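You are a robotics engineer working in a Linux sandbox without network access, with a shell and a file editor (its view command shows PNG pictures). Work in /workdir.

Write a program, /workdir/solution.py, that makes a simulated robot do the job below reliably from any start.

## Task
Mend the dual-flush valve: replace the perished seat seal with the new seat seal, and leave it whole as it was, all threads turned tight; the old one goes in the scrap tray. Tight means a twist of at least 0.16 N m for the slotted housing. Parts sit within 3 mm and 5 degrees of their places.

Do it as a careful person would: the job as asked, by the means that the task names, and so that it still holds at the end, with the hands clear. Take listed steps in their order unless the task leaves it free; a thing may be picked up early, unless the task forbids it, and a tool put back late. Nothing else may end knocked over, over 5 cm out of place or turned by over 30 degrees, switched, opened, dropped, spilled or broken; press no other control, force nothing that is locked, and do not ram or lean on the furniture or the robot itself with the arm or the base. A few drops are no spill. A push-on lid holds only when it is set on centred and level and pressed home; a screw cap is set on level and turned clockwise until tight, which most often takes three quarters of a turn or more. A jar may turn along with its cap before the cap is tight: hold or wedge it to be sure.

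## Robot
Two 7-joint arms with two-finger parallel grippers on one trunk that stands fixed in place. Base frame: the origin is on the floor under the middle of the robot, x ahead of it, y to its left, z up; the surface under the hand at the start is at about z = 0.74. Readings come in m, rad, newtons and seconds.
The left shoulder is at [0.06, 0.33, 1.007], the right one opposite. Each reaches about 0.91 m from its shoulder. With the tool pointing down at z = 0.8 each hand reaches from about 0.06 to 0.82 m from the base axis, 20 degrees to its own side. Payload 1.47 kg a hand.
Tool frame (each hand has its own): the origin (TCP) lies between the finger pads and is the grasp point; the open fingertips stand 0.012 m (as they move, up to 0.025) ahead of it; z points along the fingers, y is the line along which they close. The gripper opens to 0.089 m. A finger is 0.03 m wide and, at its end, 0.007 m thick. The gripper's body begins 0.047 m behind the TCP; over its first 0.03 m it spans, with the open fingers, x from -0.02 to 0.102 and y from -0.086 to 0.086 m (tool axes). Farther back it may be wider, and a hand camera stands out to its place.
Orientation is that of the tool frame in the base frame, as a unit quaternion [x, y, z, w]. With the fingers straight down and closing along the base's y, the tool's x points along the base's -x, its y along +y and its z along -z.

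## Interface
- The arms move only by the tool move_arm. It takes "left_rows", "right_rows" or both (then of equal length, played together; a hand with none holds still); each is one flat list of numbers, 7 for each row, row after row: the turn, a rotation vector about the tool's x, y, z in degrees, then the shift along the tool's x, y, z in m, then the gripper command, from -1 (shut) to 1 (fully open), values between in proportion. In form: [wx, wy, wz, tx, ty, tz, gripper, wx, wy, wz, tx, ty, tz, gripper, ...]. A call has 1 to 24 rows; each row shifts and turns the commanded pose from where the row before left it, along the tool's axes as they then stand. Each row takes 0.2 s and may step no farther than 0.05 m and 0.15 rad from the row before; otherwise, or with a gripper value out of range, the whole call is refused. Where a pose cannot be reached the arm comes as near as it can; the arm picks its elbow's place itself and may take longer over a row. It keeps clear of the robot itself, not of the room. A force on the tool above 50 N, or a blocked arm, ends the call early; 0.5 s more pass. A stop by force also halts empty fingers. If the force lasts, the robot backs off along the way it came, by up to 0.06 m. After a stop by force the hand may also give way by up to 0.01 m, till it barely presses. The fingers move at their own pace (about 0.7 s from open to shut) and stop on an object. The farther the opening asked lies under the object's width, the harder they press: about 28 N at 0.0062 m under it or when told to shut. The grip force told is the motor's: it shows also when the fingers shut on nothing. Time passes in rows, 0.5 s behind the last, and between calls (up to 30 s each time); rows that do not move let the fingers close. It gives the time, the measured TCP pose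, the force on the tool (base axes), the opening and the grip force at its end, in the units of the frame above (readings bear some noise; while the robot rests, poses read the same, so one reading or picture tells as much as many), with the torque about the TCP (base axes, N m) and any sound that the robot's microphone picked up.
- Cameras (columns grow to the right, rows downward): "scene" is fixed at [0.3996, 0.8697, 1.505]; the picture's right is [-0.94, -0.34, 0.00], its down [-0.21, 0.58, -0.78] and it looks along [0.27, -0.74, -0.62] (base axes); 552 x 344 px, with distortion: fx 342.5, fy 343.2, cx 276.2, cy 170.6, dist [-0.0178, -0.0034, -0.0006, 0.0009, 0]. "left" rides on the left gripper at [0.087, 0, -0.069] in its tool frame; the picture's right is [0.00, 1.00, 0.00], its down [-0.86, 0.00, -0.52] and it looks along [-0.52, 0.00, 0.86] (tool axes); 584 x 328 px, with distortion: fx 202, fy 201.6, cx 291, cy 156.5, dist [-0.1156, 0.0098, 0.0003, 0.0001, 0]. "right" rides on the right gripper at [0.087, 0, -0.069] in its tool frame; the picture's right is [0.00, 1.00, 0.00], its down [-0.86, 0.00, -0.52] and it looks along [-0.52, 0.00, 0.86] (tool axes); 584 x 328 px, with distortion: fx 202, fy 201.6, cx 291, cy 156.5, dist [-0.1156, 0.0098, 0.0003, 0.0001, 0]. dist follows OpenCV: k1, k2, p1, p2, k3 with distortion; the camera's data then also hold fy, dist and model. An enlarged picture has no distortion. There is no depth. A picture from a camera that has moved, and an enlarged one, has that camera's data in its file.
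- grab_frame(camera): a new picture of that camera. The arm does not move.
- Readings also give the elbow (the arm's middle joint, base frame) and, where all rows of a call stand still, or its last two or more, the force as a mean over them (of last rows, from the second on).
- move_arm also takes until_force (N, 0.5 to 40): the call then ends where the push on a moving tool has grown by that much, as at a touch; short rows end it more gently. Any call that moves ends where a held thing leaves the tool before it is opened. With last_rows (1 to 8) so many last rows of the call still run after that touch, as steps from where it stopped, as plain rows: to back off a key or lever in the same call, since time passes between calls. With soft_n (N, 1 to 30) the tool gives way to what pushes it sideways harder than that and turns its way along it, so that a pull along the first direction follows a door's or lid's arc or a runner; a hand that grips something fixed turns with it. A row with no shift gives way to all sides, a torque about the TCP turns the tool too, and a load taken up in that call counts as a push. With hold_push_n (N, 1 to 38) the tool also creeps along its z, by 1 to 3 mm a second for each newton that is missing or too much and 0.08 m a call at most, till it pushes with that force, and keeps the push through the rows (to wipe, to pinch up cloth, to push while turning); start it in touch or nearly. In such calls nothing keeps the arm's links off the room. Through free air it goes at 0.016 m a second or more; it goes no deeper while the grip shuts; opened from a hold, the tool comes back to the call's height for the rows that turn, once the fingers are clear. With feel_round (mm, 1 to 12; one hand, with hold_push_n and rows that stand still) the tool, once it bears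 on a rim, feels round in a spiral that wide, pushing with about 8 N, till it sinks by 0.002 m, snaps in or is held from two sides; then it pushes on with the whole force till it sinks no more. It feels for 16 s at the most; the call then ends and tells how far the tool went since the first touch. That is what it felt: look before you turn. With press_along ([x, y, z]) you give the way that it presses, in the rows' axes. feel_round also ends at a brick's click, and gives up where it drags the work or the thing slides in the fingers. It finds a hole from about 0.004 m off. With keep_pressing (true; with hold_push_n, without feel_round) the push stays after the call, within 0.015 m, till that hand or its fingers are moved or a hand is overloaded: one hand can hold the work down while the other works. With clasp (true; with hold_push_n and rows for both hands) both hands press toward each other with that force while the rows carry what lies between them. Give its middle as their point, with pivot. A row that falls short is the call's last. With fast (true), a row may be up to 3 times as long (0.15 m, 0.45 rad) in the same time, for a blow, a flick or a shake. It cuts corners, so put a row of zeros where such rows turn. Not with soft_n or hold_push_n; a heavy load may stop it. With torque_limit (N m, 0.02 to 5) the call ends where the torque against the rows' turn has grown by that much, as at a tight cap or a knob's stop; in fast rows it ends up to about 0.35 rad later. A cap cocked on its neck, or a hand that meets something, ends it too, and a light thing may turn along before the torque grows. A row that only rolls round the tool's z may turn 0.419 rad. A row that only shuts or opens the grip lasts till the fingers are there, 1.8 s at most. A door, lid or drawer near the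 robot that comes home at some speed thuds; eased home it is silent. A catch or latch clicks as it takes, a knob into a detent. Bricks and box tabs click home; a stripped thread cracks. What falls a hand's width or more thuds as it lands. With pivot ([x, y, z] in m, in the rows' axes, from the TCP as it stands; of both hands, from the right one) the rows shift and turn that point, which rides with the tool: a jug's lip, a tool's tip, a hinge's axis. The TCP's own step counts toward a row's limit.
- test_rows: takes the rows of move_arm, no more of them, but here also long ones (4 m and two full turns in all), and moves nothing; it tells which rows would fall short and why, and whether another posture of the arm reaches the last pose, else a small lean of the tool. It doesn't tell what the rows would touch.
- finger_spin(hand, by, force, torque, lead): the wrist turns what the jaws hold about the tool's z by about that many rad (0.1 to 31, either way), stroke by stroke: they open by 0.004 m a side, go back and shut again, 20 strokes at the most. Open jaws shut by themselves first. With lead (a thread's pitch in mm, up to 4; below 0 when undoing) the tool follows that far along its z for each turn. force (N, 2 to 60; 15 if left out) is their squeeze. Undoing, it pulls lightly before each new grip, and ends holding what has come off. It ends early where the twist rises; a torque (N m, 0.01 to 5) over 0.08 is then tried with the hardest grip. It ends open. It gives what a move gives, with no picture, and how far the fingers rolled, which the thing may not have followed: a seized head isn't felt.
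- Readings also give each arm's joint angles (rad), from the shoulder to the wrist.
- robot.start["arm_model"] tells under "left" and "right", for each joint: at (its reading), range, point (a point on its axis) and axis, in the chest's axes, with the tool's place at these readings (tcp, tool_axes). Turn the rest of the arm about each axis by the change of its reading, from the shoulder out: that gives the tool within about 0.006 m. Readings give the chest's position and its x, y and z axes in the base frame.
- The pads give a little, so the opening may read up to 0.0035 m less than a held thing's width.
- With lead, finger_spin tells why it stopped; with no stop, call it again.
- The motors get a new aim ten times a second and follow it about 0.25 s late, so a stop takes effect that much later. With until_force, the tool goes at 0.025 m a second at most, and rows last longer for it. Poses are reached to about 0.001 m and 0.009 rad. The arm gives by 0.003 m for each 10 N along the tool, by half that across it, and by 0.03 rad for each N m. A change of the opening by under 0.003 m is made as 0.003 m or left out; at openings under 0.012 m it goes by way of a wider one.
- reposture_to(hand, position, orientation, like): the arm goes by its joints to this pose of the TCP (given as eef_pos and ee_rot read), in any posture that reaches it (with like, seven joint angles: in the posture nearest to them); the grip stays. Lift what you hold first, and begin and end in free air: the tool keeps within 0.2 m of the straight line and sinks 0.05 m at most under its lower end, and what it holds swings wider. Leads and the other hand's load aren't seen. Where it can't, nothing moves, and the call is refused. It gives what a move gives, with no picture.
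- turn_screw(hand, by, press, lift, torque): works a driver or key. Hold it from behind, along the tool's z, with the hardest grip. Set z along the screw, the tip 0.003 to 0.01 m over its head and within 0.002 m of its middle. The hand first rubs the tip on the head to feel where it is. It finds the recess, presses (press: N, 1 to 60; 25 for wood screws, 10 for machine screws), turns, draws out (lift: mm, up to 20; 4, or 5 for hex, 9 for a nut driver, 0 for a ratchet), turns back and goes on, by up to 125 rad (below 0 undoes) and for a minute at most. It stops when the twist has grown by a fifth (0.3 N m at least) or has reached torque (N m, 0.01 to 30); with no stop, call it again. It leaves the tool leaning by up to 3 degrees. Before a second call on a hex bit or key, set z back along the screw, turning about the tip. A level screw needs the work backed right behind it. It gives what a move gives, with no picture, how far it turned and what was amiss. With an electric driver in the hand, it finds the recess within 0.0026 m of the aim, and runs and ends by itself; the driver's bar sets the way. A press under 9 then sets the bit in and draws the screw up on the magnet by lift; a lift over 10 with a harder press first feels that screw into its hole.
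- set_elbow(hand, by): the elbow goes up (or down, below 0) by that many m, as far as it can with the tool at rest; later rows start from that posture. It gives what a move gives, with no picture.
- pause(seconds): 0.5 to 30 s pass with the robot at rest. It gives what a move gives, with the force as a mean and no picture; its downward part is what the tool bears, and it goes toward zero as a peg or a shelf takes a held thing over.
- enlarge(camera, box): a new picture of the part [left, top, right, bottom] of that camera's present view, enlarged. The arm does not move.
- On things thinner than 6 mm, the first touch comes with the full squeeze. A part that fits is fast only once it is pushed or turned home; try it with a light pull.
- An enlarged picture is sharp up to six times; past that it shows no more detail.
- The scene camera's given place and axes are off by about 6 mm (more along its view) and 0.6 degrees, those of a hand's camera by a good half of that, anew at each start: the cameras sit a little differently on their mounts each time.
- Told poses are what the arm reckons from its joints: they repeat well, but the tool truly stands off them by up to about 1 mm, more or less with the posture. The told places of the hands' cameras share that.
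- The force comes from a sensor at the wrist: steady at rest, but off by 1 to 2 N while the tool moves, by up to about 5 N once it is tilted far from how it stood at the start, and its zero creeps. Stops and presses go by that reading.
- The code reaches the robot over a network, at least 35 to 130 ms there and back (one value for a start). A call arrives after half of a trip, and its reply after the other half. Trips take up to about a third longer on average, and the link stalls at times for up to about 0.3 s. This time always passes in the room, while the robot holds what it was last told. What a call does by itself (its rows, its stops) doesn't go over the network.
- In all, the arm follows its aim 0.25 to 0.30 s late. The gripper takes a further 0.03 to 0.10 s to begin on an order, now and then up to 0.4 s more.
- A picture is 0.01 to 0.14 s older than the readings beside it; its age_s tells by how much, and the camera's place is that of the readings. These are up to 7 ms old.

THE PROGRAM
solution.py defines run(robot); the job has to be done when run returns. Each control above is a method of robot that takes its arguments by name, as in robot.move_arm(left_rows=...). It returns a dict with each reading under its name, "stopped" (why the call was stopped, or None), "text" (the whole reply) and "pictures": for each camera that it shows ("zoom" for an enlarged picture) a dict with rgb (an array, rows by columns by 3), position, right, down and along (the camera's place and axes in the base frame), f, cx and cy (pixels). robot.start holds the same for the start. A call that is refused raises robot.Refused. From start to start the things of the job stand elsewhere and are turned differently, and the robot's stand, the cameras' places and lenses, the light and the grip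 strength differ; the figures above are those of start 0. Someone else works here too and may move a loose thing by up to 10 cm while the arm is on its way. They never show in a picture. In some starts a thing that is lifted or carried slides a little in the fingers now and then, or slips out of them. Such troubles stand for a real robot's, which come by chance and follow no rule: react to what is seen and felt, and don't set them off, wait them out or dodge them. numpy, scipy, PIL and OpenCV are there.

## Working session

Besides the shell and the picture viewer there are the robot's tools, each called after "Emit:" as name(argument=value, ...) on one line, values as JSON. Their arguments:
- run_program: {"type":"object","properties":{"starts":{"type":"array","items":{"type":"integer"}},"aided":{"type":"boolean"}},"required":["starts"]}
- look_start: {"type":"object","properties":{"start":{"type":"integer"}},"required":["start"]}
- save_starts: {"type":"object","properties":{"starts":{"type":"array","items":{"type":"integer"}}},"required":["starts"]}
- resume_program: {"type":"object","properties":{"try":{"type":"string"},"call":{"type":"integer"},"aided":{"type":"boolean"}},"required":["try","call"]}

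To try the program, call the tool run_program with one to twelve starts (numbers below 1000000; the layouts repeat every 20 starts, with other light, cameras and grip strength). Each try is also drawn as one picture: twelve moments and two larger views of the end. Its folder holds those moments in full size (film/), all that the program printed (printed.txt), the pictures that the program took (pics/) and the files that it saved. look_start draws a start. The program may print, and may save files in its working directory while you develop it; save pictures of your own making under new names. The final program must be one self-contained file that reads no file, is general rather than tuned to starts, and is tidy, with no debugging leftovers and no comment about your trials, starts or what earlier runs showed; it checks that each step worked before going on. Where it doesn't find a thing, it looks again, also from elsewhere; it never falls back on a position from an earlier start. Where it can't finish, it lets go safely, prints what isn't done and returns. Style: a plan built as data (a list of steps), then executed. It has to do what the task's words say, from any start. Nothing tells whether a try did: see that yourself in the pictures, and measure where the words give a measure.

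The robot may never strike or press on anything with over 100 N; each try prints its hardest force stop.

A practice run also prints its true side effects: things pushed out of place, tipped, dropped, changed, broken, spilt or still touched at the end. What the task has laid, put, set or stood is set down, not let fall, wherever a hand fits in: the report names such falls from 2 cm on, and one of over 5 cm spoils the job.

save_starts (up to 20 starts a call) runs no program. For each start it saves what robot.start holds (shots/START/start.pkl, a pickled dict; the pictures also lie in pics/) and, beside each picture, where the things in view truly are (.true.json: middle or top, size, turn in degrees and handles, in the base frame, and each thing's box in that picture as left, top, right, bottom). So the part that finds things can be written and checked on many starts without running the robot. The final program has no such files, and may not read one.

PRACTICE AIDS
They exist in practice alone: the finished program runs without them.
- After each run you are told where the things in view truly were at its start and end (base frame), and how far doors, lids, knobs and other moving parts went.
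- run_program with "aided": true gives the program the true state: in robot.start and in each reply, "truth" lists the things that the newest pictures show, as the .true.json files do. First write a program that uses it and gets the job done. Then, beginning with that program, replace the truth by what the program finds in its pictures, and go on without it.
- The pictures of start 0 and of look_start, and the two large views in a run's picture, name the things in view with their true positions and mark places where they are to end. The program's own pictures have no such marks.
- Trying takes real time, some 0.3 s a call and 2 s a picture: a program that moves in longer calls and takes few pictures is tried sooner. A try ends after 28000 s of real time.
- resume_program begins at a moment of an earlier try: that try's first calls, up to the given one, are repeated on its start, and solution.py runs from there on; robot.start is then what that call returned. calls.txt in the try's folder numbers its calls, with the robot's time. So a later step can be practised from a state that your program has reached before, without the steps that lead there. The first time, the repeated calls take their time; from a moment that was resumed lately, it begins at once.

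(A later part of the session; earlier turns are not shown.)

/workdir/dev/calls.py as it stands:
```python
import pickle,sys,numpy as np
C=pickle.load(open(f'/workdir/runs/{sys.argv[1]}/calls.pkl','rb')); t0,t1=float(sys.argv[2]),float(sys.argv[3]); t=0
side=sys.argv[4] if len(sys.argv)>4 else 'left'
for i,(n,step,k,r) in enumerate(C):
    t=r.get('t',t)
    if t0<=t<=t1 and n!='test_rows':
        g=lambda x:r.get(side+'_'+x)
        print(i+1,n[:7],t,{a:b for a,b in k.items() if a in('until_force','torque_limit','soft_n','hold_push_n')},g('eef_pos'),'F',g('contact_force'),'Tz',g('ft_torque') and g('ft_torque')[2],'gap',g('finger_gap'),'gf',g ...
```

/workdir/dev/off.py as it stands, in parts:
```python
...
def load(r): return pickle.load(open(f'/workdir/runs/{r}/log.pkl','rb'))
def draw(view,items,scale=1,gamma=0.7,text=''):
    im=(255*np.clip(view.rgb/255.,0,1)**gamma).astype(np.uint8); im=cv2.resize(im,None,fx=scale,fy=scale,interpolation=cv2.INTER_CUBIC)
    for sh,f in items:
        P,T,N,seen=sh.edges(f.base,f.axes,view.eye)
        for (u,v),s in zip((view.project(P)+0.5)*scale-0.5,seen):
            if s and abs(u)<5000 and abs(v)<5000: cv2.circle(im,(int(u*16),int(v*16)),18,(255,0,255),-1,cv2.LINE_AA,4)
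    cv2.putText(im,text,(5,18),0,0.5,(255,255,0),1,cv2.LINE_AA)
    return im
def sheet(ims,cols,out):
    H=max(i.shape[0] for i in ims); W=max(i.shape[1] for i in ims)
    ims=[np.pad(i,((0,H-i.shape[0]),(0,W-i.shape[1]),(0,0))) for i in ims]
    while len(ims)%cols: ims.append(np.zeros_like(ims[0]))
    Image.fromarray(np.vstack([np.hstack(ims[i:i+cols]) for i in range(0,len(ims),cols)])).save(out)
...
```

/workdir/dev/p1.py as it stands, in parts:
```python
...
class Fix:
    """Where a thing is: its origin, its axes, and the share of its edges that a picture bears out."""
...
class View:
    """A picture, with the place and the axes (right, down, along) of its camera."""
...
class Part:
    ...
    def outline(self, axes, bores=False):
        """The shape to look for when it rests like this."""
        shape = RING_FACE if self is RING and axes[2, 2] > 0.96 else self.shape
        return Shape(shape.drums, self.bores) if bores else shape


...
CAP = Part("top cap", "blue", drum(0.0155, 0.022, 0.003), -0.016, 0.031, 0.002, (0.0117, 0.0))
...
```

View /workdir/m1.png

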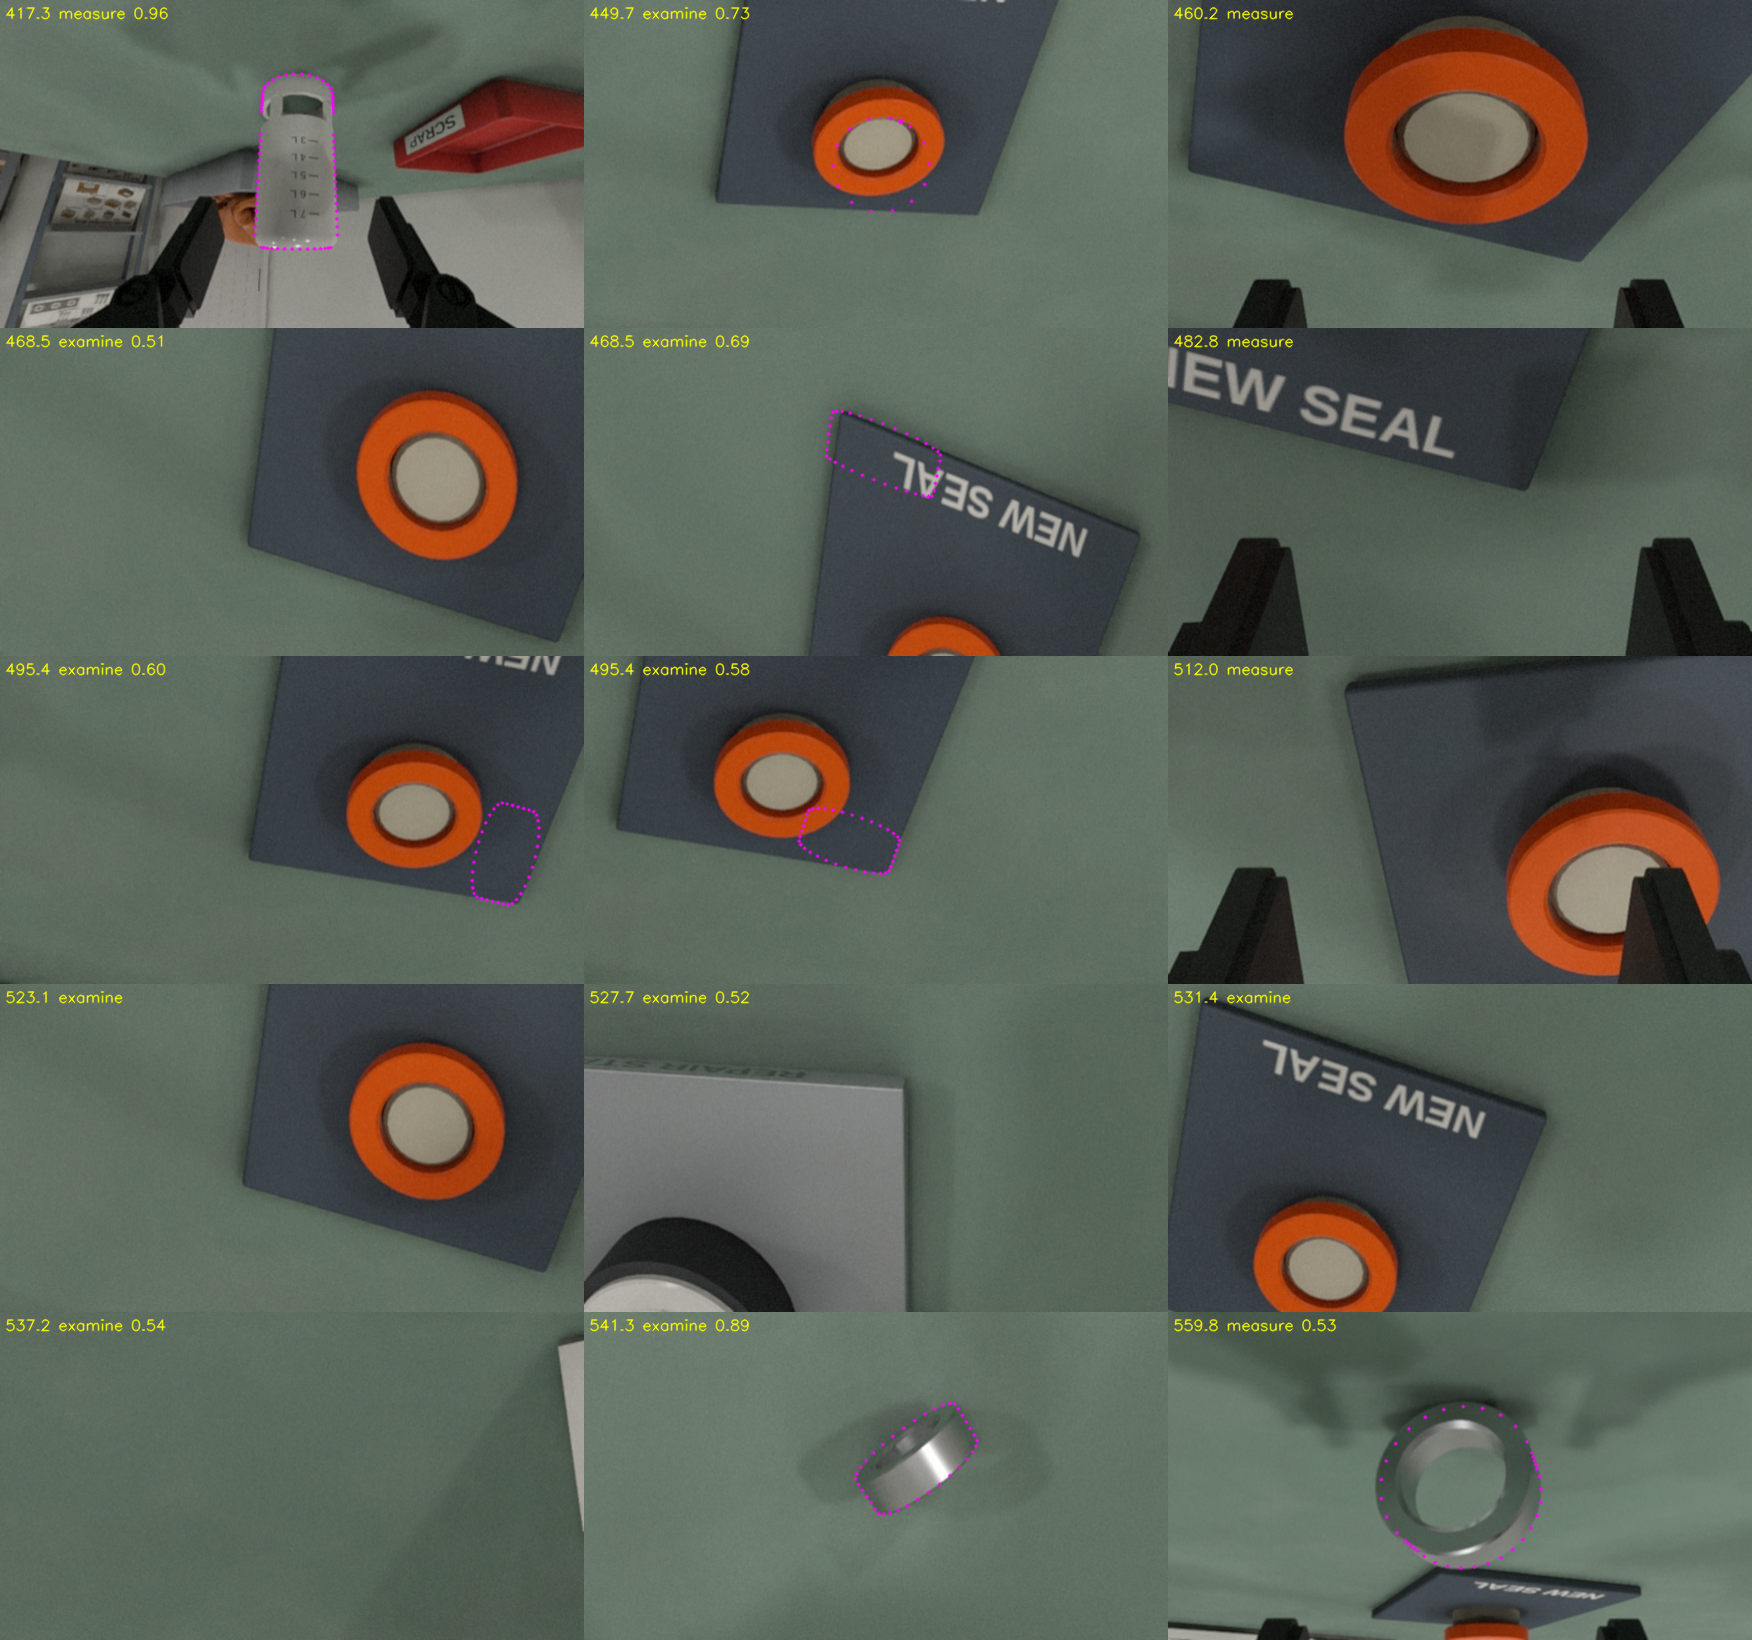

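View /workdir/m.png

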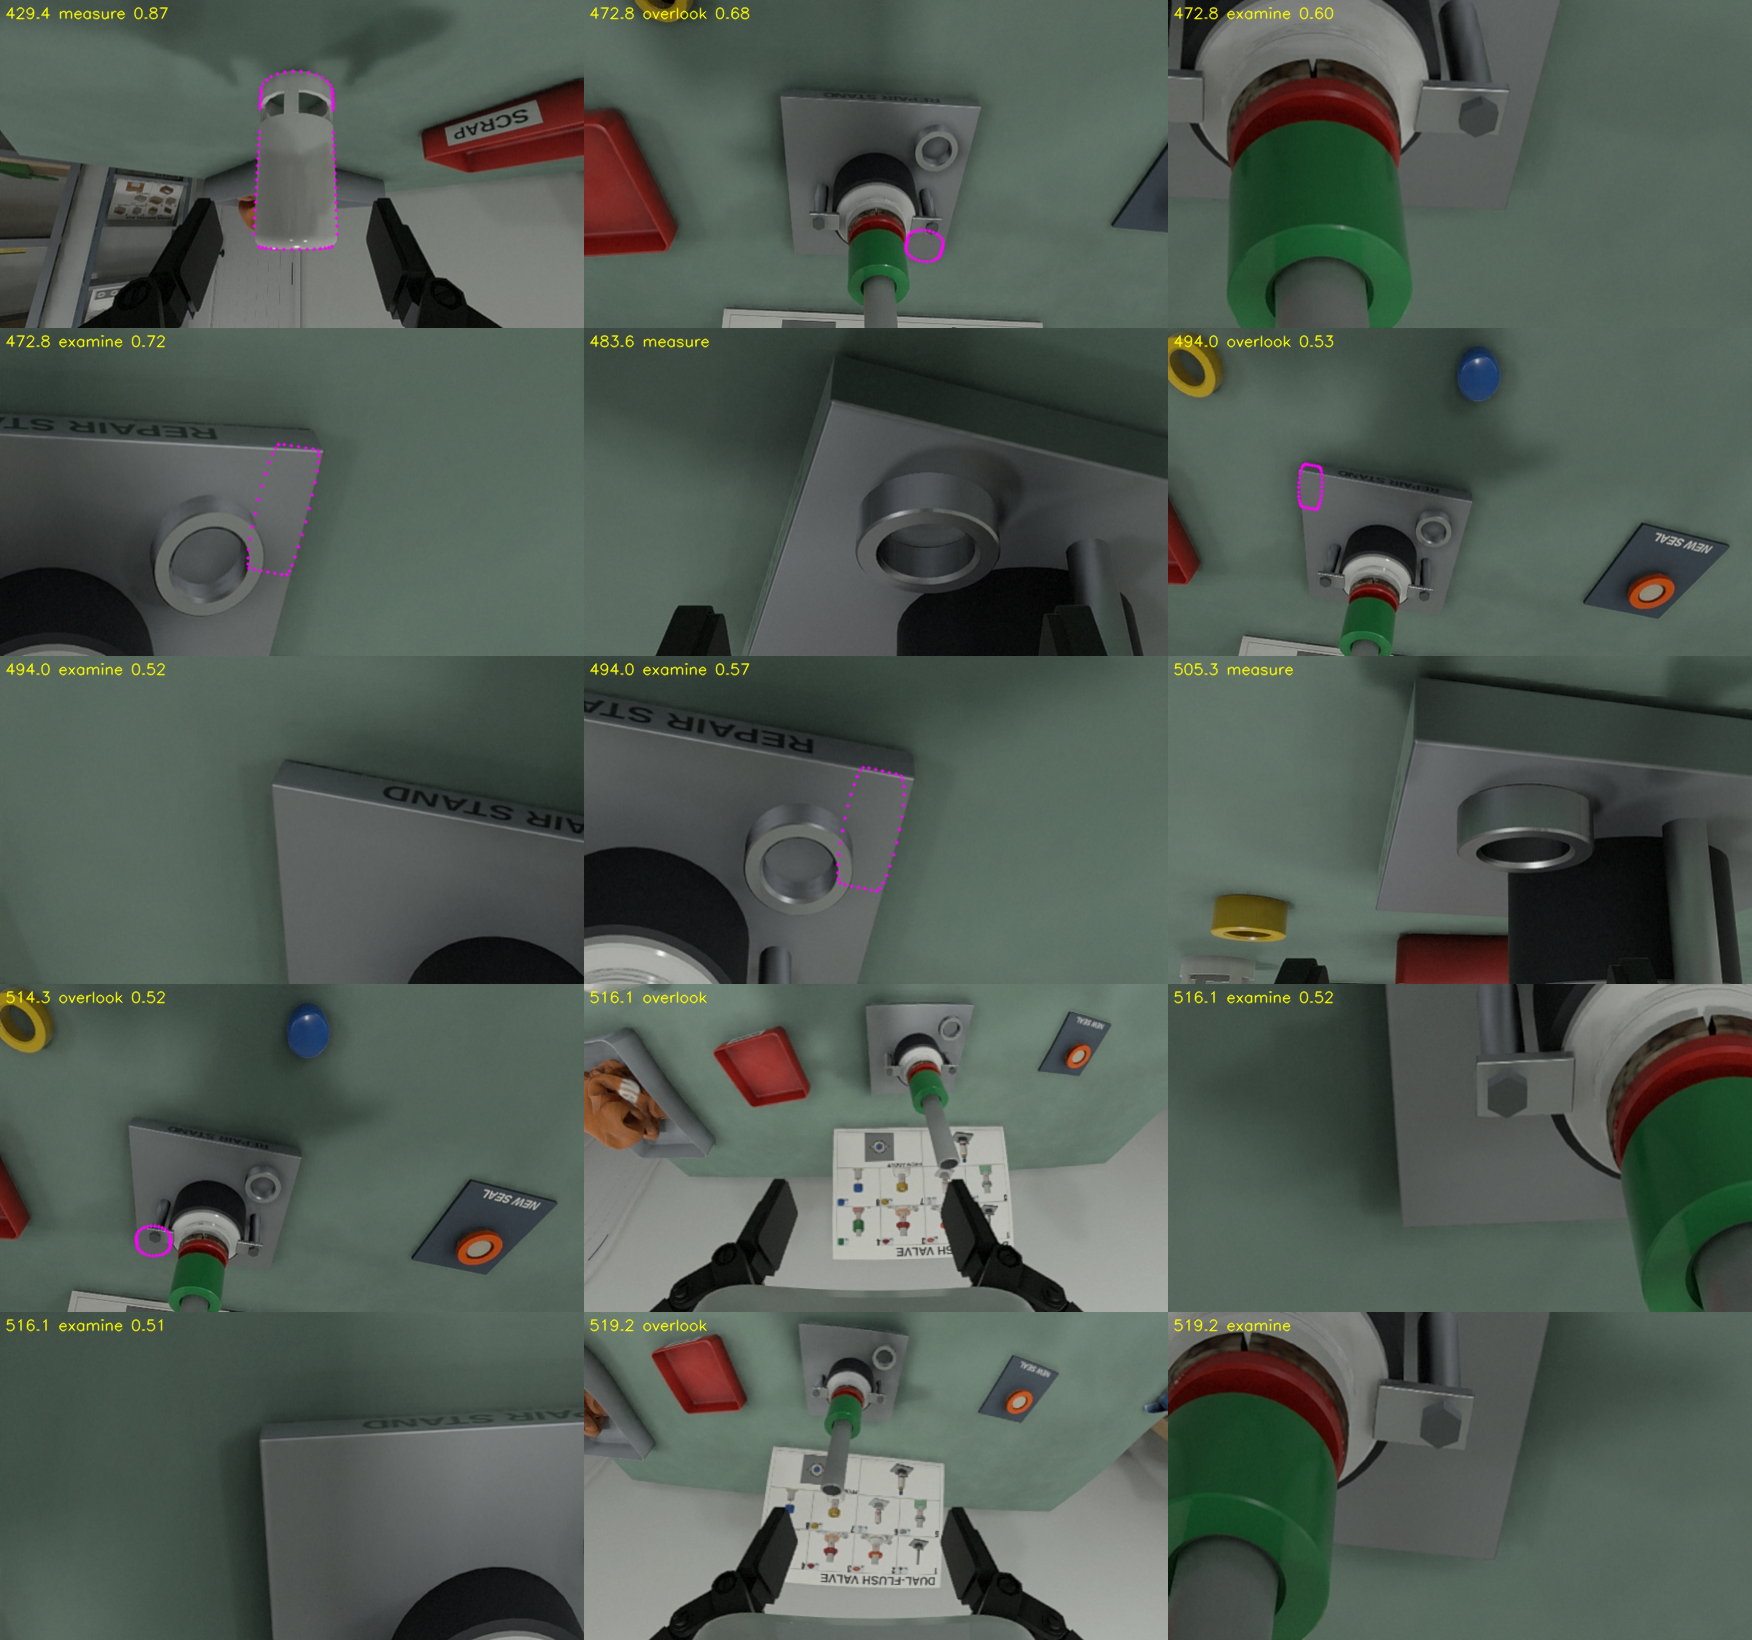

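```bash
cd /workdir; f(){ grep -v "^     slide\|^  spot\|test_rows" runs/031_start$1/dev.txt | awk -v a="$2" 'index($0,a){p=1} p' | head -$3 | cut -c1-135; echo; }; f 3 "LOSS top cap" 44; f 5 "LOSS top cap" 46; f 8 "LOSS slotted" 6
```

```text
  LOSS top cap t 34.4 hand at [-0.062 -0.006  0.332] now (array([-0.021,  0.068,  0.034]), 90) True
Trouble while trying to take off the top cap: the fingers missed the top cap
  exam top cap t=53.4 q=0.91 tilt=90.0 err=[3.3, 1.5, -5.9] T=90 yaw=-117.0 ax=-25
  choose right pick at [-0.03  0.08] d 0.64 lean 42 swing 76 room -4.0 cost 0.13 spent 2
  near top cap t=63.1 q=0.50 tilt=90.0 err=[17.6, -3.3, -5.3] T=90 yaw=-117.0 ax=-27
Trouble while trying to take off the top cap: something is in the hand's way
  exam top cap t=75.1 q=0.77 tilt=90.0 err=[5.0, -0.6, -6.2] T=90 yaw=-117.0 ax=-26
   ! t=82.5 ['reposture_to', '']
  choose right pick at [-0.03  0.08] d 0.64 lean -48 swing -104 room -5.7 cost 0.13 spent 3
  near top cap t=89.7 q=0.91 tilt=90.0 err=[0.5, 0.3, -2.2] T=90 yaw=-117.0 ax=-27
  closed gap 0.0316 [-1.41, -1.54, 1.78, 1.52, 0.72, 0.95, 1.27]
  choose right lay at [-0.19  0.01] d 0.47 lean -48 swing 88 room 28.6 cost 0.02 spent 1
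  exam top cap t=122.5 q=0.70 tilt=90.0 err=[0.4, -1.3, 0.5] T=90 yaw=47.0 ax=-45
  choose right pick at [-0.19  0.  ] d 0.46 lean -48 swing 84 room 31.4 cost 0.05 spent 1
  near top cap t=133.1 q=0.89 tilt=90.0 err=[0.5, -0.1, -1.7] T=90 yaw=47.0 ax=-43
  closed gap 0.0308 [0.33, 0.58, 0.04, 1.98, 0.81, 1.15, -2.55]
  choose right lay at [-0.19 -0.01] d 0.46 lean 42 swing 16 room 76.5 cost 0.018 spent 1
  exam top cap t=164.0 q=0.93 tilt=176.5 err=[-1.2, -1.4, 5.3] T=180 yaw=79.0
  choose right pick at [-0.19 -0.  ] d 0.46 lean 20 swing 16 room 74.6 cost 0.124 spent 1
  near top cap t=172.3 q=0.89 tilt=176.5 err=[0.6, -0.5, -0.0] T=180 yaw=79.0
  closed gap 0.0304 [0.66, 0.26, -0.07, 2.49, -0.78, 0.08, -2.16]
   ! t=188.2 ['reposture_to', '']
  choose right lay at [-0.19  0.02] d 0.47 lean -71 swing -88 room 69.6 cost 0.018 spent 1
  exam top cap t=209.2 q=0.90 tilt=175.7 err=[-3.5, -1.0, 4.5] T=180 yaw=-176.0
  choose right pick at [-0.17 -0.03] d 0.46 lean 20 swing 16 room 57.4 cost 0.124 spent 1
  near top cap t=217.7 q=0.86 tilt=175.7 err=[0.5, -0.3, -0.2] T=180 yaw=-176.0
  closed gap 0.0304 [-1.19, -0.79, 1.96, 2.39, 1.46, 0.5, 2.47]
  choose right lay at [-0.19  0.02] d 0.47 lean -71 swing -88 room 69.3 cost 0.018 spent 1
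  exam top cap t=250.6 q=0.90 tilt=175.2 err=[-3.4, -1.2, 5.0] T=180 yaw=-63.0
  choose right pick at [-0.17 -0.02] d 0.46 lean 20 swing 16 room 59.9 cost 0.124 spent 1
  near top cap t=258.9 q=0.84 tilt=175.2 err=[-0.1, 0.0, 0.7] T=180 yaw=-63.0
  closed gap 0.0308 [-1.21, -0.73, 2.0, 2.4, 1.42, 0.44, 2.48]
  choose right lay at [-0.19  0.02] d 0.47 lean -71 swing -88 room 69.5 cost 0.018 spent 1
  exam top cap t=291.5 q=0.90 tilt=175.4 err=[-2.5, -1.1, 4.8] T=180 yaw=50.0
  choose right pick at [-0.17 -0.03] d 0.46 lean 20 swing 16 room 57.5 cost 0.124 spent 1
  near top cap t=300.1 q=0.89 tilt=175.4 err=[1.0, -0.1, -0.1] T=180 yaw=50.0
  closed gap 0.0308 [-1.27, -0.68, 2.05, 2.4, 1.4, 0.39, 2.47]
  choose right lay at [-0.19  0.02] d 0.47 lean -72 swing -88 room 69.2 cost 0.018 spent 1
Trouble while trying to take off the top cap: the top cap won't stand upright
  exam top cap t=336.3 q=0.90 tilt=175.4 err=[-1.8, -1.8, 4.7] T=180 yaw=162.0
  choose right pick at [-0.17 -0.03] d 0.46 lean 20 swing 16 room 55.6 cost 0.124 spent 1
  near top cap t=344.9 q=0.82 tilt=175.4 err=[-0.2, 0.5, 0.9] T=180 yaw=162.0
  closed gap 0.0304 [-1.34, -0.59, 2.12, 2.41, 1.29, 0.31, 2.54]
  choose right lay at [-0.19  0.02] d 0.47 lean -71 swing -88 room 69.4 cost 0.018 spent 1

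  LOSS top cap t 32.6 hand at [-0.094 -0.043  0.338] now (array([-0.16 , -0.055,  0.011]), 180) True
  exam top cap t=37.4 q=0.93 tilt=180.0 err=[-2.5, 1.2, -0.7] T=180 yaw=-147.0
  choose left pick at [-0.17 -0.05] d 0.44 lean 20 swing 16 room 58.9 cost 0.122 spent 2
  near top cap t=46.1 q=0.98 tilt=180.0 err=[-0.6, 0.2, 0.3] T=180 yaw=-147.0
  closed gap 0.0308 [0.78, 0.23, -0.32, 2.58, -0.66, 0.01, -2.26]
  choose left lay at [-0.15  0.4 ] d 0.46 lean -70 swing 88 room 83.7 cost 0.04 spent 2
   ! t=81.4 ['reposture_to', '']
  exam top cap t=82.4 q=0.98 tilt=90.0 err=[-0.8, 2.1, -0.7] T=90 yaw=26.0 ax=117
  choose left pick at [-0.15  0.4 ] d 0.47 lean -48 swing 87 room 87.4 cost 0.05 spent 1
  near top cap t=93.3 q=0.89 tilt=90.0 err=[0.5, 0.2, -1.4] T=90 yaw=26.0 ax=115
  closed gap 0.0304 [1.24, -1.2, -1.97, 2.02, -0.37, 0.91, -1.7]
   ! t=107.6 ['heard: thud', 'stopped in row 21 (left hand): the held thing left the tool; the commanded pose is now the measured one']
Trouble while trying to take off the top cap: stopped in row 21 (left hand): the held thing left the tool; the commanded pose is now th
  LOSS top cap t 110.2 hand at [-0.161 -0.109  0.276] now (array([-0.034, -0.133,  0.016]), 90) True
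  exam top cap t=114.9 q=0.58 tilt=90.0 err=[-2.7, 2.3, -0.8] T=90 yaw=-65.0 ax=20
   ! t=121.3 ['reposture_to', '']
  choose left pick at [-0.03 -0.13] d 0.6 lean 0 swing -130 room 7.3 cost 0.062 spent 2
  near top cap t=128.6 q=0.91 tilt=90.0 err=[-0.9, 0.1, -0.6] T=90 yaw=-65.0 ax=23
  closed gap 0.0308 [-1.86, -1.04, 2.09, 1.58, 0.99, 1.12, 0.33]
  choose left lay at [-0.17 -0.13] d 0.49 lean -75 swing -88 room 43.7 cost 0.021 spent 1
  exam top cap t=163.5 q=0.83 tilt=180.0 err=[-2.8, 1.1, -0.5] T=180 yaw=-81.0
  choose left pick at [-0.17 -0.13] d 0.48 lean 20 swing 16 room 66.2 cost 0.122 spent 1
  near top cap t=172.8 q=0.98 tilt=180.0 err=[-0.4, -0.0, 0.5] T=180 yaw=-81.0
  closed gap 0.0304 [-1.12, -0.91, 1.91, 2.34, 1.5, 0.61, 2.48]
  choose left lay at [-0.17 -0.14] d 0.49 lean -70 swing -88 room 44.3 cost 0.021 spent 1
  exam top cap t=208.0 q=0.93 tilt=90.0 err=[-0.4, -0.5, -1.8] T=90 yaw=144.0 ax=-126
   ! t=216.2 ['reposture_to', '']
  choose left pick at [-0.16 -0.13] d 0.49 lean 20 swing 92 room 36.0 cost 0.05 spent 1
  near top cap t=223.5 q=0.93 tilt=90.0 err=[-2.1, 0.2, -0.5] T=90 yaw=144.0 ax=-126
  closed gap 0.0308 [0.82, 0.43, -0.04, 2.1, -0.5, 0.74, -1.02]
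  choose left lay at [-0.17 -0.13] d 0.49 lean -70 swing -88 room 42.7 cost 0.021 spent 1
  exam top cap t=259.4 q=0.85 tilt=176.6 err=[-6.3, 0.8, 4.5] T=180 yaw=-20.0
  choose left pick at [-0.17 -0.12] d 0.47 lean 20 swing 16 room 61.8 cost 0.124 spent 1
  near top cap t=269.2 NONE true=([0.479, 0.11, 0.751], 180) seen=True
Trouble while trying to take off the top cap: the top cap isn't where it seemed to be
  exam top cap t=275.8 q=0.79 tilt=180.0 err=[-2.9, 0.1, -0.5] T=180 yaw=-20.0
  choose left pick at [-0.15 -0.05] d 0.46 lean 42 swing 16 room 33.3 cost 0.122 spent 2
  near top cap t=284.6 q=0.89 tilt=180.0 err=[0.4, -0.1, 0.2] T=180 yaw=-20.0
   ! t=286.8 ['left hand out of reach, approached as far as the arm can: row 4 (row 4: joint 3, 7 at its end (1 is at the shoulder); sh
Trouble while trying to take off the top cap: a pose was out of reach
   ! t=298.1 ['reposture_to', '']
  exam top cap t=299.1 q=0.86 tilt=176.1 err=[-5.1, 2.3, 4.5] T=180 yaw=-20.0
  choose left pick at [-0.14 -0.05] d 0.46 lean 20 swing 26 room 37.5 cost 0.124 spent 3
  near top cap t=308.2 q=0.77 tilt=176.1 err=[-1.0, 0.2, 0.7] T=180 yaw=-20.0
  closed gap 0.0308 [1.06, 0.3, -0.55, 2.51, -0.28, 0.07, -2.33]
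  choose left lay at [-0.15  0.4 ] d 0.46 lean -70 swing 88 room 84.1 cost 0.04 spent 2

  LOSS slotted housing t 381.5 hand at [-0.203  0.19   0.278] now (array([-0.   ,  0.   ,  0.125]), 0) False
  exam slotted h t=387.8 NONE true=([0.66, -0.09, 0.865], 0) seen=False
  exam slotted h t=404.3 q=0.55 tilt=140.7 err=[11.2, 45.3, -48.5] T=0 yaw=-90.0 ax=3
  choose right pick at [-0.03  0.05] d 0.64 lean 42 swing 39 room 6.5 cost 0.136 spent 2
  near slotted h t=416.4 NONE true=([0.66, -0.09, 0.865], 0) seen=False
Trouble while trying to take off the housing: the slotted housing isn't where it seemed to be
```

```bash
cd /workdir; python3 dev/calls.py 031_start3 188 205 right | cut -c1-170; echo; python3 dev/calls.py 031_start9 60 77 right | cut -c1-170; python3 - <<'E'
import sys; sys.path.insert(0,'/workdir/dev')
from off import *
ims=[]
for r,ts in (('031_start3',(122.5,133.1,164.0,172.3,209.2)),('031_start5',(114.9,128.6,208.0,223.5))):
  for e in load(r):
    if e['t'] in ts and e['tag'] in('examine','measure'):
        p,R=e['pose']; eye,ax=e['mount']; v=View(e['pic'],p+R@eye,R@ax)
        im=draw(v,[(CAP.outline(a,True),Fix(b,a)) for n,b,a,q in e.get('fix',[])],1,0.6,f"{r[9:]} {e['t']} {e['tag']}")
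        ims.append(cv2.resize(im,(584,328),interpolation=cv2.INTER_AREA)[:,92:492])
sheet(ims,5,'/workdir/m.png')
E
```

```text
139 repostu 188.2 {} [0.3965, -0.0741, 1.1073] F [0.3, -0.1, -0.1] Tz -0.03 gap 0.0304 gf 27.9  
141 move_ar 189.4 {} [0.418, -0.0238, 1.0472] F [0.4, -0.2, -0.3] Tz -0.02 gap 0.0304 gf 28.4  
142 move_ar 191.2 {} [0.4181, -0.024, 0.9174] F [0.2, -0.3, -0.1] Tz 0.01 gap 0.0304 gf 27.6  
143 move_ar 196.5 {'until_force': 8} [0.4186, -0.0231, 0.8001] F [0.3, 0.0, -0.2] Tz -0.02 gap 0.0304 gf 27.6  
144 move_ar 197.9 {'until_force': 8} [0.4186, -0.0234, 0.7809] F [0.2, 0.2, -0.3] Tz -0.04 gap 0.0304 gf 28.0  
145 move_ar 200.1 {'until_force': 2.5} [0.4182, -0.024, 0.7657] F [0.4, -0.2, 0.0] Tz -0.03 gap 0.0304 gf 28.0 stopped in row 8 (right hand): the force on the tool change
146 move_ar 201.1 {} [0.4188, -0.024, 0.7654] F [0.4, -0.2, 0.1] Tz -0.03 gap 0.0484 gf 0.0  
147 move_ar 203.5 {'until_force': 6} [0.4189, -0.0242, 0.8085] F [0.3, -0.2, -0.3] Tz -0.01 gap 0.0484 gf 0.0  

59 repostu 60.4 {} [0.3966, -0.073, 1.1077] F [-0.3, -0.2, -0.5] Tz 0.08 gap 0.0308 gf 27.6  
61 move_ar 61.6 {} [0.4193, -0.0239, 1.0474] F [-0.5, -0.2, -0.3] Tz 0.11 gap 0.0308 gf 27.7  
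62 move_ar 63.2 {} [0.4188, -0.0242, 0.9176] F [-0.1, -0.4, -0.4] Tz 0.08 gap 0.0308 gf 27.9  
63 move_ar 68.5 {'until_force': 8} [0.4196, -0.025, 0.8005] F [-0.3, -0.3, -0.3] Tz 0.08 gap 0.0308 gf 28.0  
64 move_ar 69.9 {'until_force': 8} [0.4196, -0.025, 0.781] F [-0.5, 0.0, -0.5] Tz 0.09 gap 0.0308 gf 28.0  
65 move_ar 72.3 {'until_force': 2.5} [0.4196, -0.0249, 0.7635] F [-0.4, -0.5, -0.2] Tz 0.11 gap 0.0308 gf 28.0 stopped in row 9 (right hand): the force on the tool change
66 move_ar 73.3 {} [0.4197, -0.0249, 0.7635] F [-0.2, -0.1, -0.1] Tz 0.06 gap 0.0476 gf 0.1  
67 move_ar 75.7 {'until_force': 6} [0.4199, -0.0249, 0.8063] F [-0.3, 0.0, -0.5] Tz 0.05 gap 0.0476 gf 0.1  
```

View /workdir/m.png

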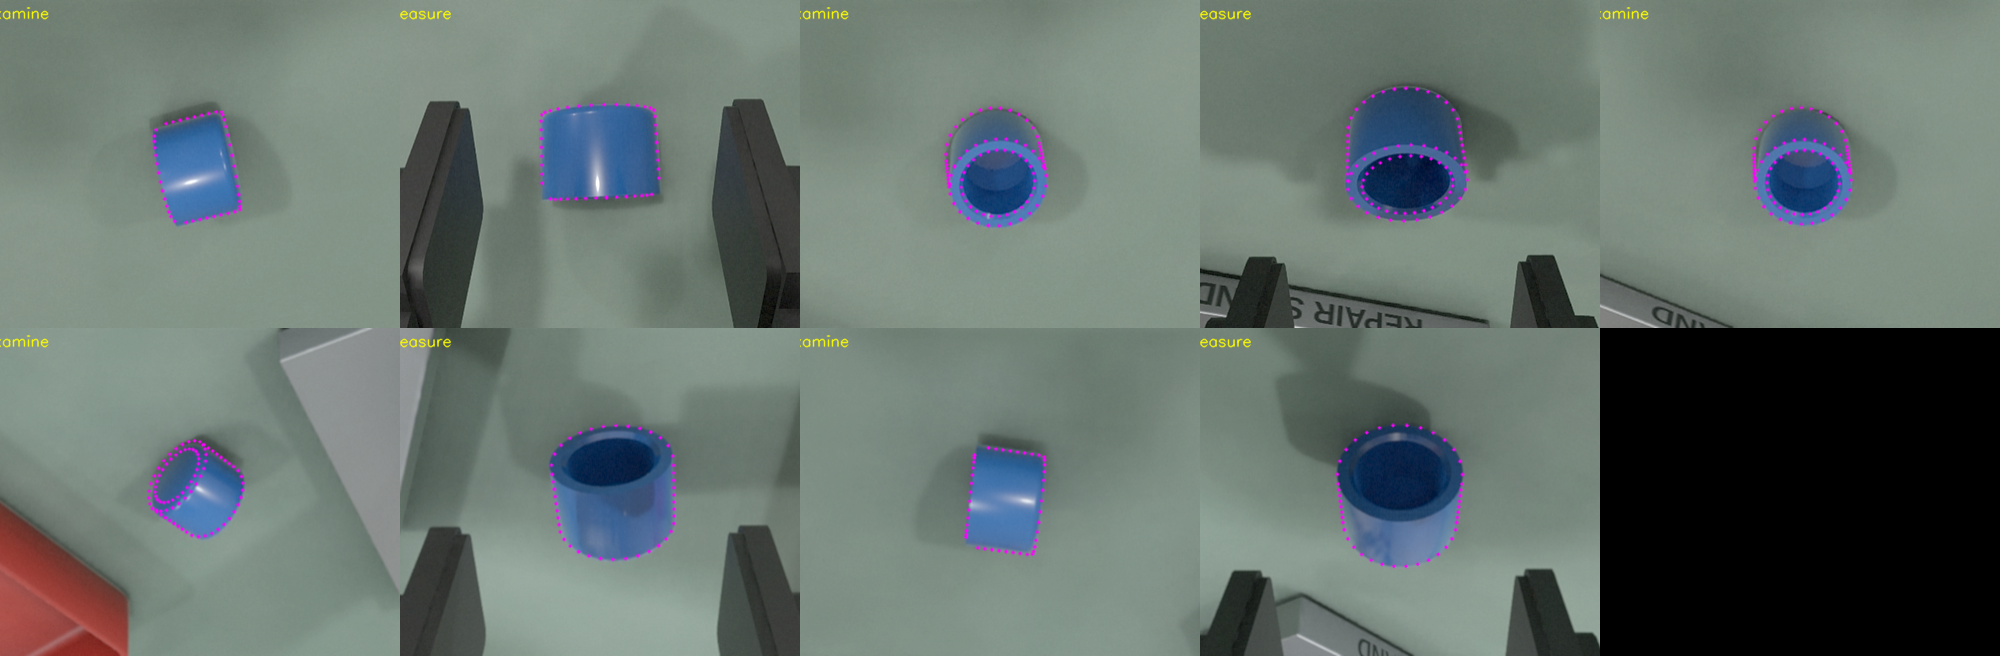

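```bash
cd /workdir; python3 - <<'E'
import pickle,glob,numpy as np
from scipy.spatial.transform import Rotation as R
for r in sorted(glob.glob('runs/031*')):
    C=pickle.load(open(r+'/calls.pkl','rb'))
    for n,step,k,rep in C:
        if k.get('until_force')==2.5:
            for s in('left','right'):
                p=rep[s+'_eef_pos']; A=R.from_quat(rep[s+'_ee_rot']).as_matrix(); lean=np.degrees(np.arctan2(-A[2,0],-A[2,2]))
                if p[2]<0.9 and lean<-55: print(r[9:],rep['t'],step[9:22],round(lean,1),p[2],rep[s+'_finger_gap'],rep[s+'_ft_torque'],bool(rep['stopped']),rep[s+'_joint angles'][3:6],rep[s+'_elbow'][2])
E
```

```text
start0 1037.3 ift disc -75.1 0.7723 0.0452 [0.07, -0.07, 0.1] True [2.576, -0.435, -0.935] 0.9488
start0 1038.4 ift disc -75.2 0.7724 0.0452 [0.28, -0.04, 0.03] True [2.576, -0.44, -0.935] 0.9491
start0 1039.4 ift disc -75.3 0.7724 0.0452 [0.24, -0.07, 0.02] True [2.576, -0.44, -0.935] 0.9491
start1 82.4 the top cap -60.4 0.7658 0.0308 [0.17, 0.03, 0.08] True [1.979, -0.155, 0.972] 1.0759
start1 126.9 the top cap -70.0 0.7646 0.0304 [0.19, 0.02, 0.1] True [1.89, 0.148, 1.077] 1.0852
start10 173.4 the stop coll -70.1 0.7635 0.038 [-0.24, 0.13, -0.14] True [2.044, 1.443, 1.651] 1.182
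start10 380.0 the housing -69.5 0.8395 0.0578 [-0.01, -0.07, -0.07] True [1.833, 1.346, 1.972] 1.175
start2 72.7 the top cap -66.1 0.7638 0.0304 [0.02, 0.02, 0.01] True [1.833, 0.972, 1.431] 1.1799
start3 200.1 the top cap -71.1 0.7657 0.0304 [0.01, 0.03, -0.03] True [1.852, -0.099, 1.089] 1.068
start3 241.5 the top cap -70.8 0.7647 0.0304 [0.05, 0.05, -0.02] True [1.85, -0.12, 1.091] 1.0729
start3 282.4 the top cap -71.0 0.7659 0.0308 [0.06, 0.08, -0.01] True [1.85, -0.14, 1.094] 1.0748
start3 323.6 the top cap -71.5 0.7663 0.0308 [0.12, 0.12, -0.04] True [1.838, -0.182, 1.114] 1.0807
start3 368.6 the top cap -71.2 0.7657 0.0304 [0.22, 0.18, 0.07] True [1.841, -0.236, 1.115] 1.0911
start3 675.5 the housing -70.3 0.8396 0.0581 [0.02, 0.02, -0.01] True [1.915, -0.035, 1.117] 1.07
start5 72.4 the top cap -70.4 0.7645 0.0308 [0.08, 0.06, 0.05] True [1.775, 1.414, 1.974] 1.125
start5 151.8 the top cap -74.9 0.7721 0.0308 [-0.06, 0.09, -0.05] True [1.765, -0.04, 1.145] 1.0359
start5 152.8 the top cap -75.0 0.7722 0.0308 [-0.01, 0.02, -0.01] True [1.763, -0.038, 1.147] 1.0359
start5 153.8 the top cap -74.9 0.7722 0.0308 [-0.07, 0.12, -0.05] True [1.763, -0.038, 1.147] 1.0359
start5 198.3 the top cap -70.1 0.7641 0.0304 [-0.13, 0.17, -0.03] True [1.796, -0.04, 1.094] 1.055
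start5 248.9 the top cap -69.9 0.7675 0.0308 [-0.02, 0.04, 0.02] True [1.723, -1.1, 1.6] 1.1599
start5 335.5 the top cap -70.2 0.7641 0.0308 [0.1, 0.08, -0.02] True [1.887, 0.073, 1.077] 1.0709
start5 377.9 the top cap -70.2 0.7639 0.0308 [-0.01, 0.03, 0.02] True [1.703, -1.229, 1.724] 1.1481
start6 142.6 the stop coll -70.0 0.7637 0.0377 [-0.25, 0.1, 0.01] True [1.751, 1.396, 1.927] 1.129
start6 672.6 the float -69.7 0.7678 0.0448 [-0.05, 0.04, -0.02] True [1.716, 1.286, 1.778] 1.146
start6 831.5 the lift disc -75.0 0.772 0.0456 [0.13, 0.01, 0.24] True [1.66, -1.154, 1.742] 1.1429
start6 832.5 the lift disc -75.0 0.7718 0.0456 [0.12, -0.02, 0.22] True [1.662, -1.154, 1.74] 1.143
start6 833.5 the lift disc -74.9 0.7718 0.0456 [0.1, -0.01, 0.2] True [1.662, -1.154, 1.74] 1.143
start8 78.7 the top cap -70.0 0.7637 0.0304 [-0.12, 0.06, 0.3] True [1.874, 1.592, 1.785] 1.146
start8 128.3 the top cap -70.2 0.7644 0.0304 [0.05, 0.03, -0.01] True [1.738, -0.82, 1.379] 1.155
start8 262.2 the stop coll -69.9 0.7635 0.038 [-0.11, 0.01, -0.06] True [1.796, 0.25, 1.112] 1.0911
start9 72.3 the top cap -69.9 0.7635 0.0308 [0.03, 0.0, 0.11] True [1.859, -0.079, 1.073] 1.069
start9 114.4 the top cap -70.3 0.7641 0.0308 [-0.03, -0.02, 0.04] True [1.747, -1.386, 1.916] 1.1301
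```

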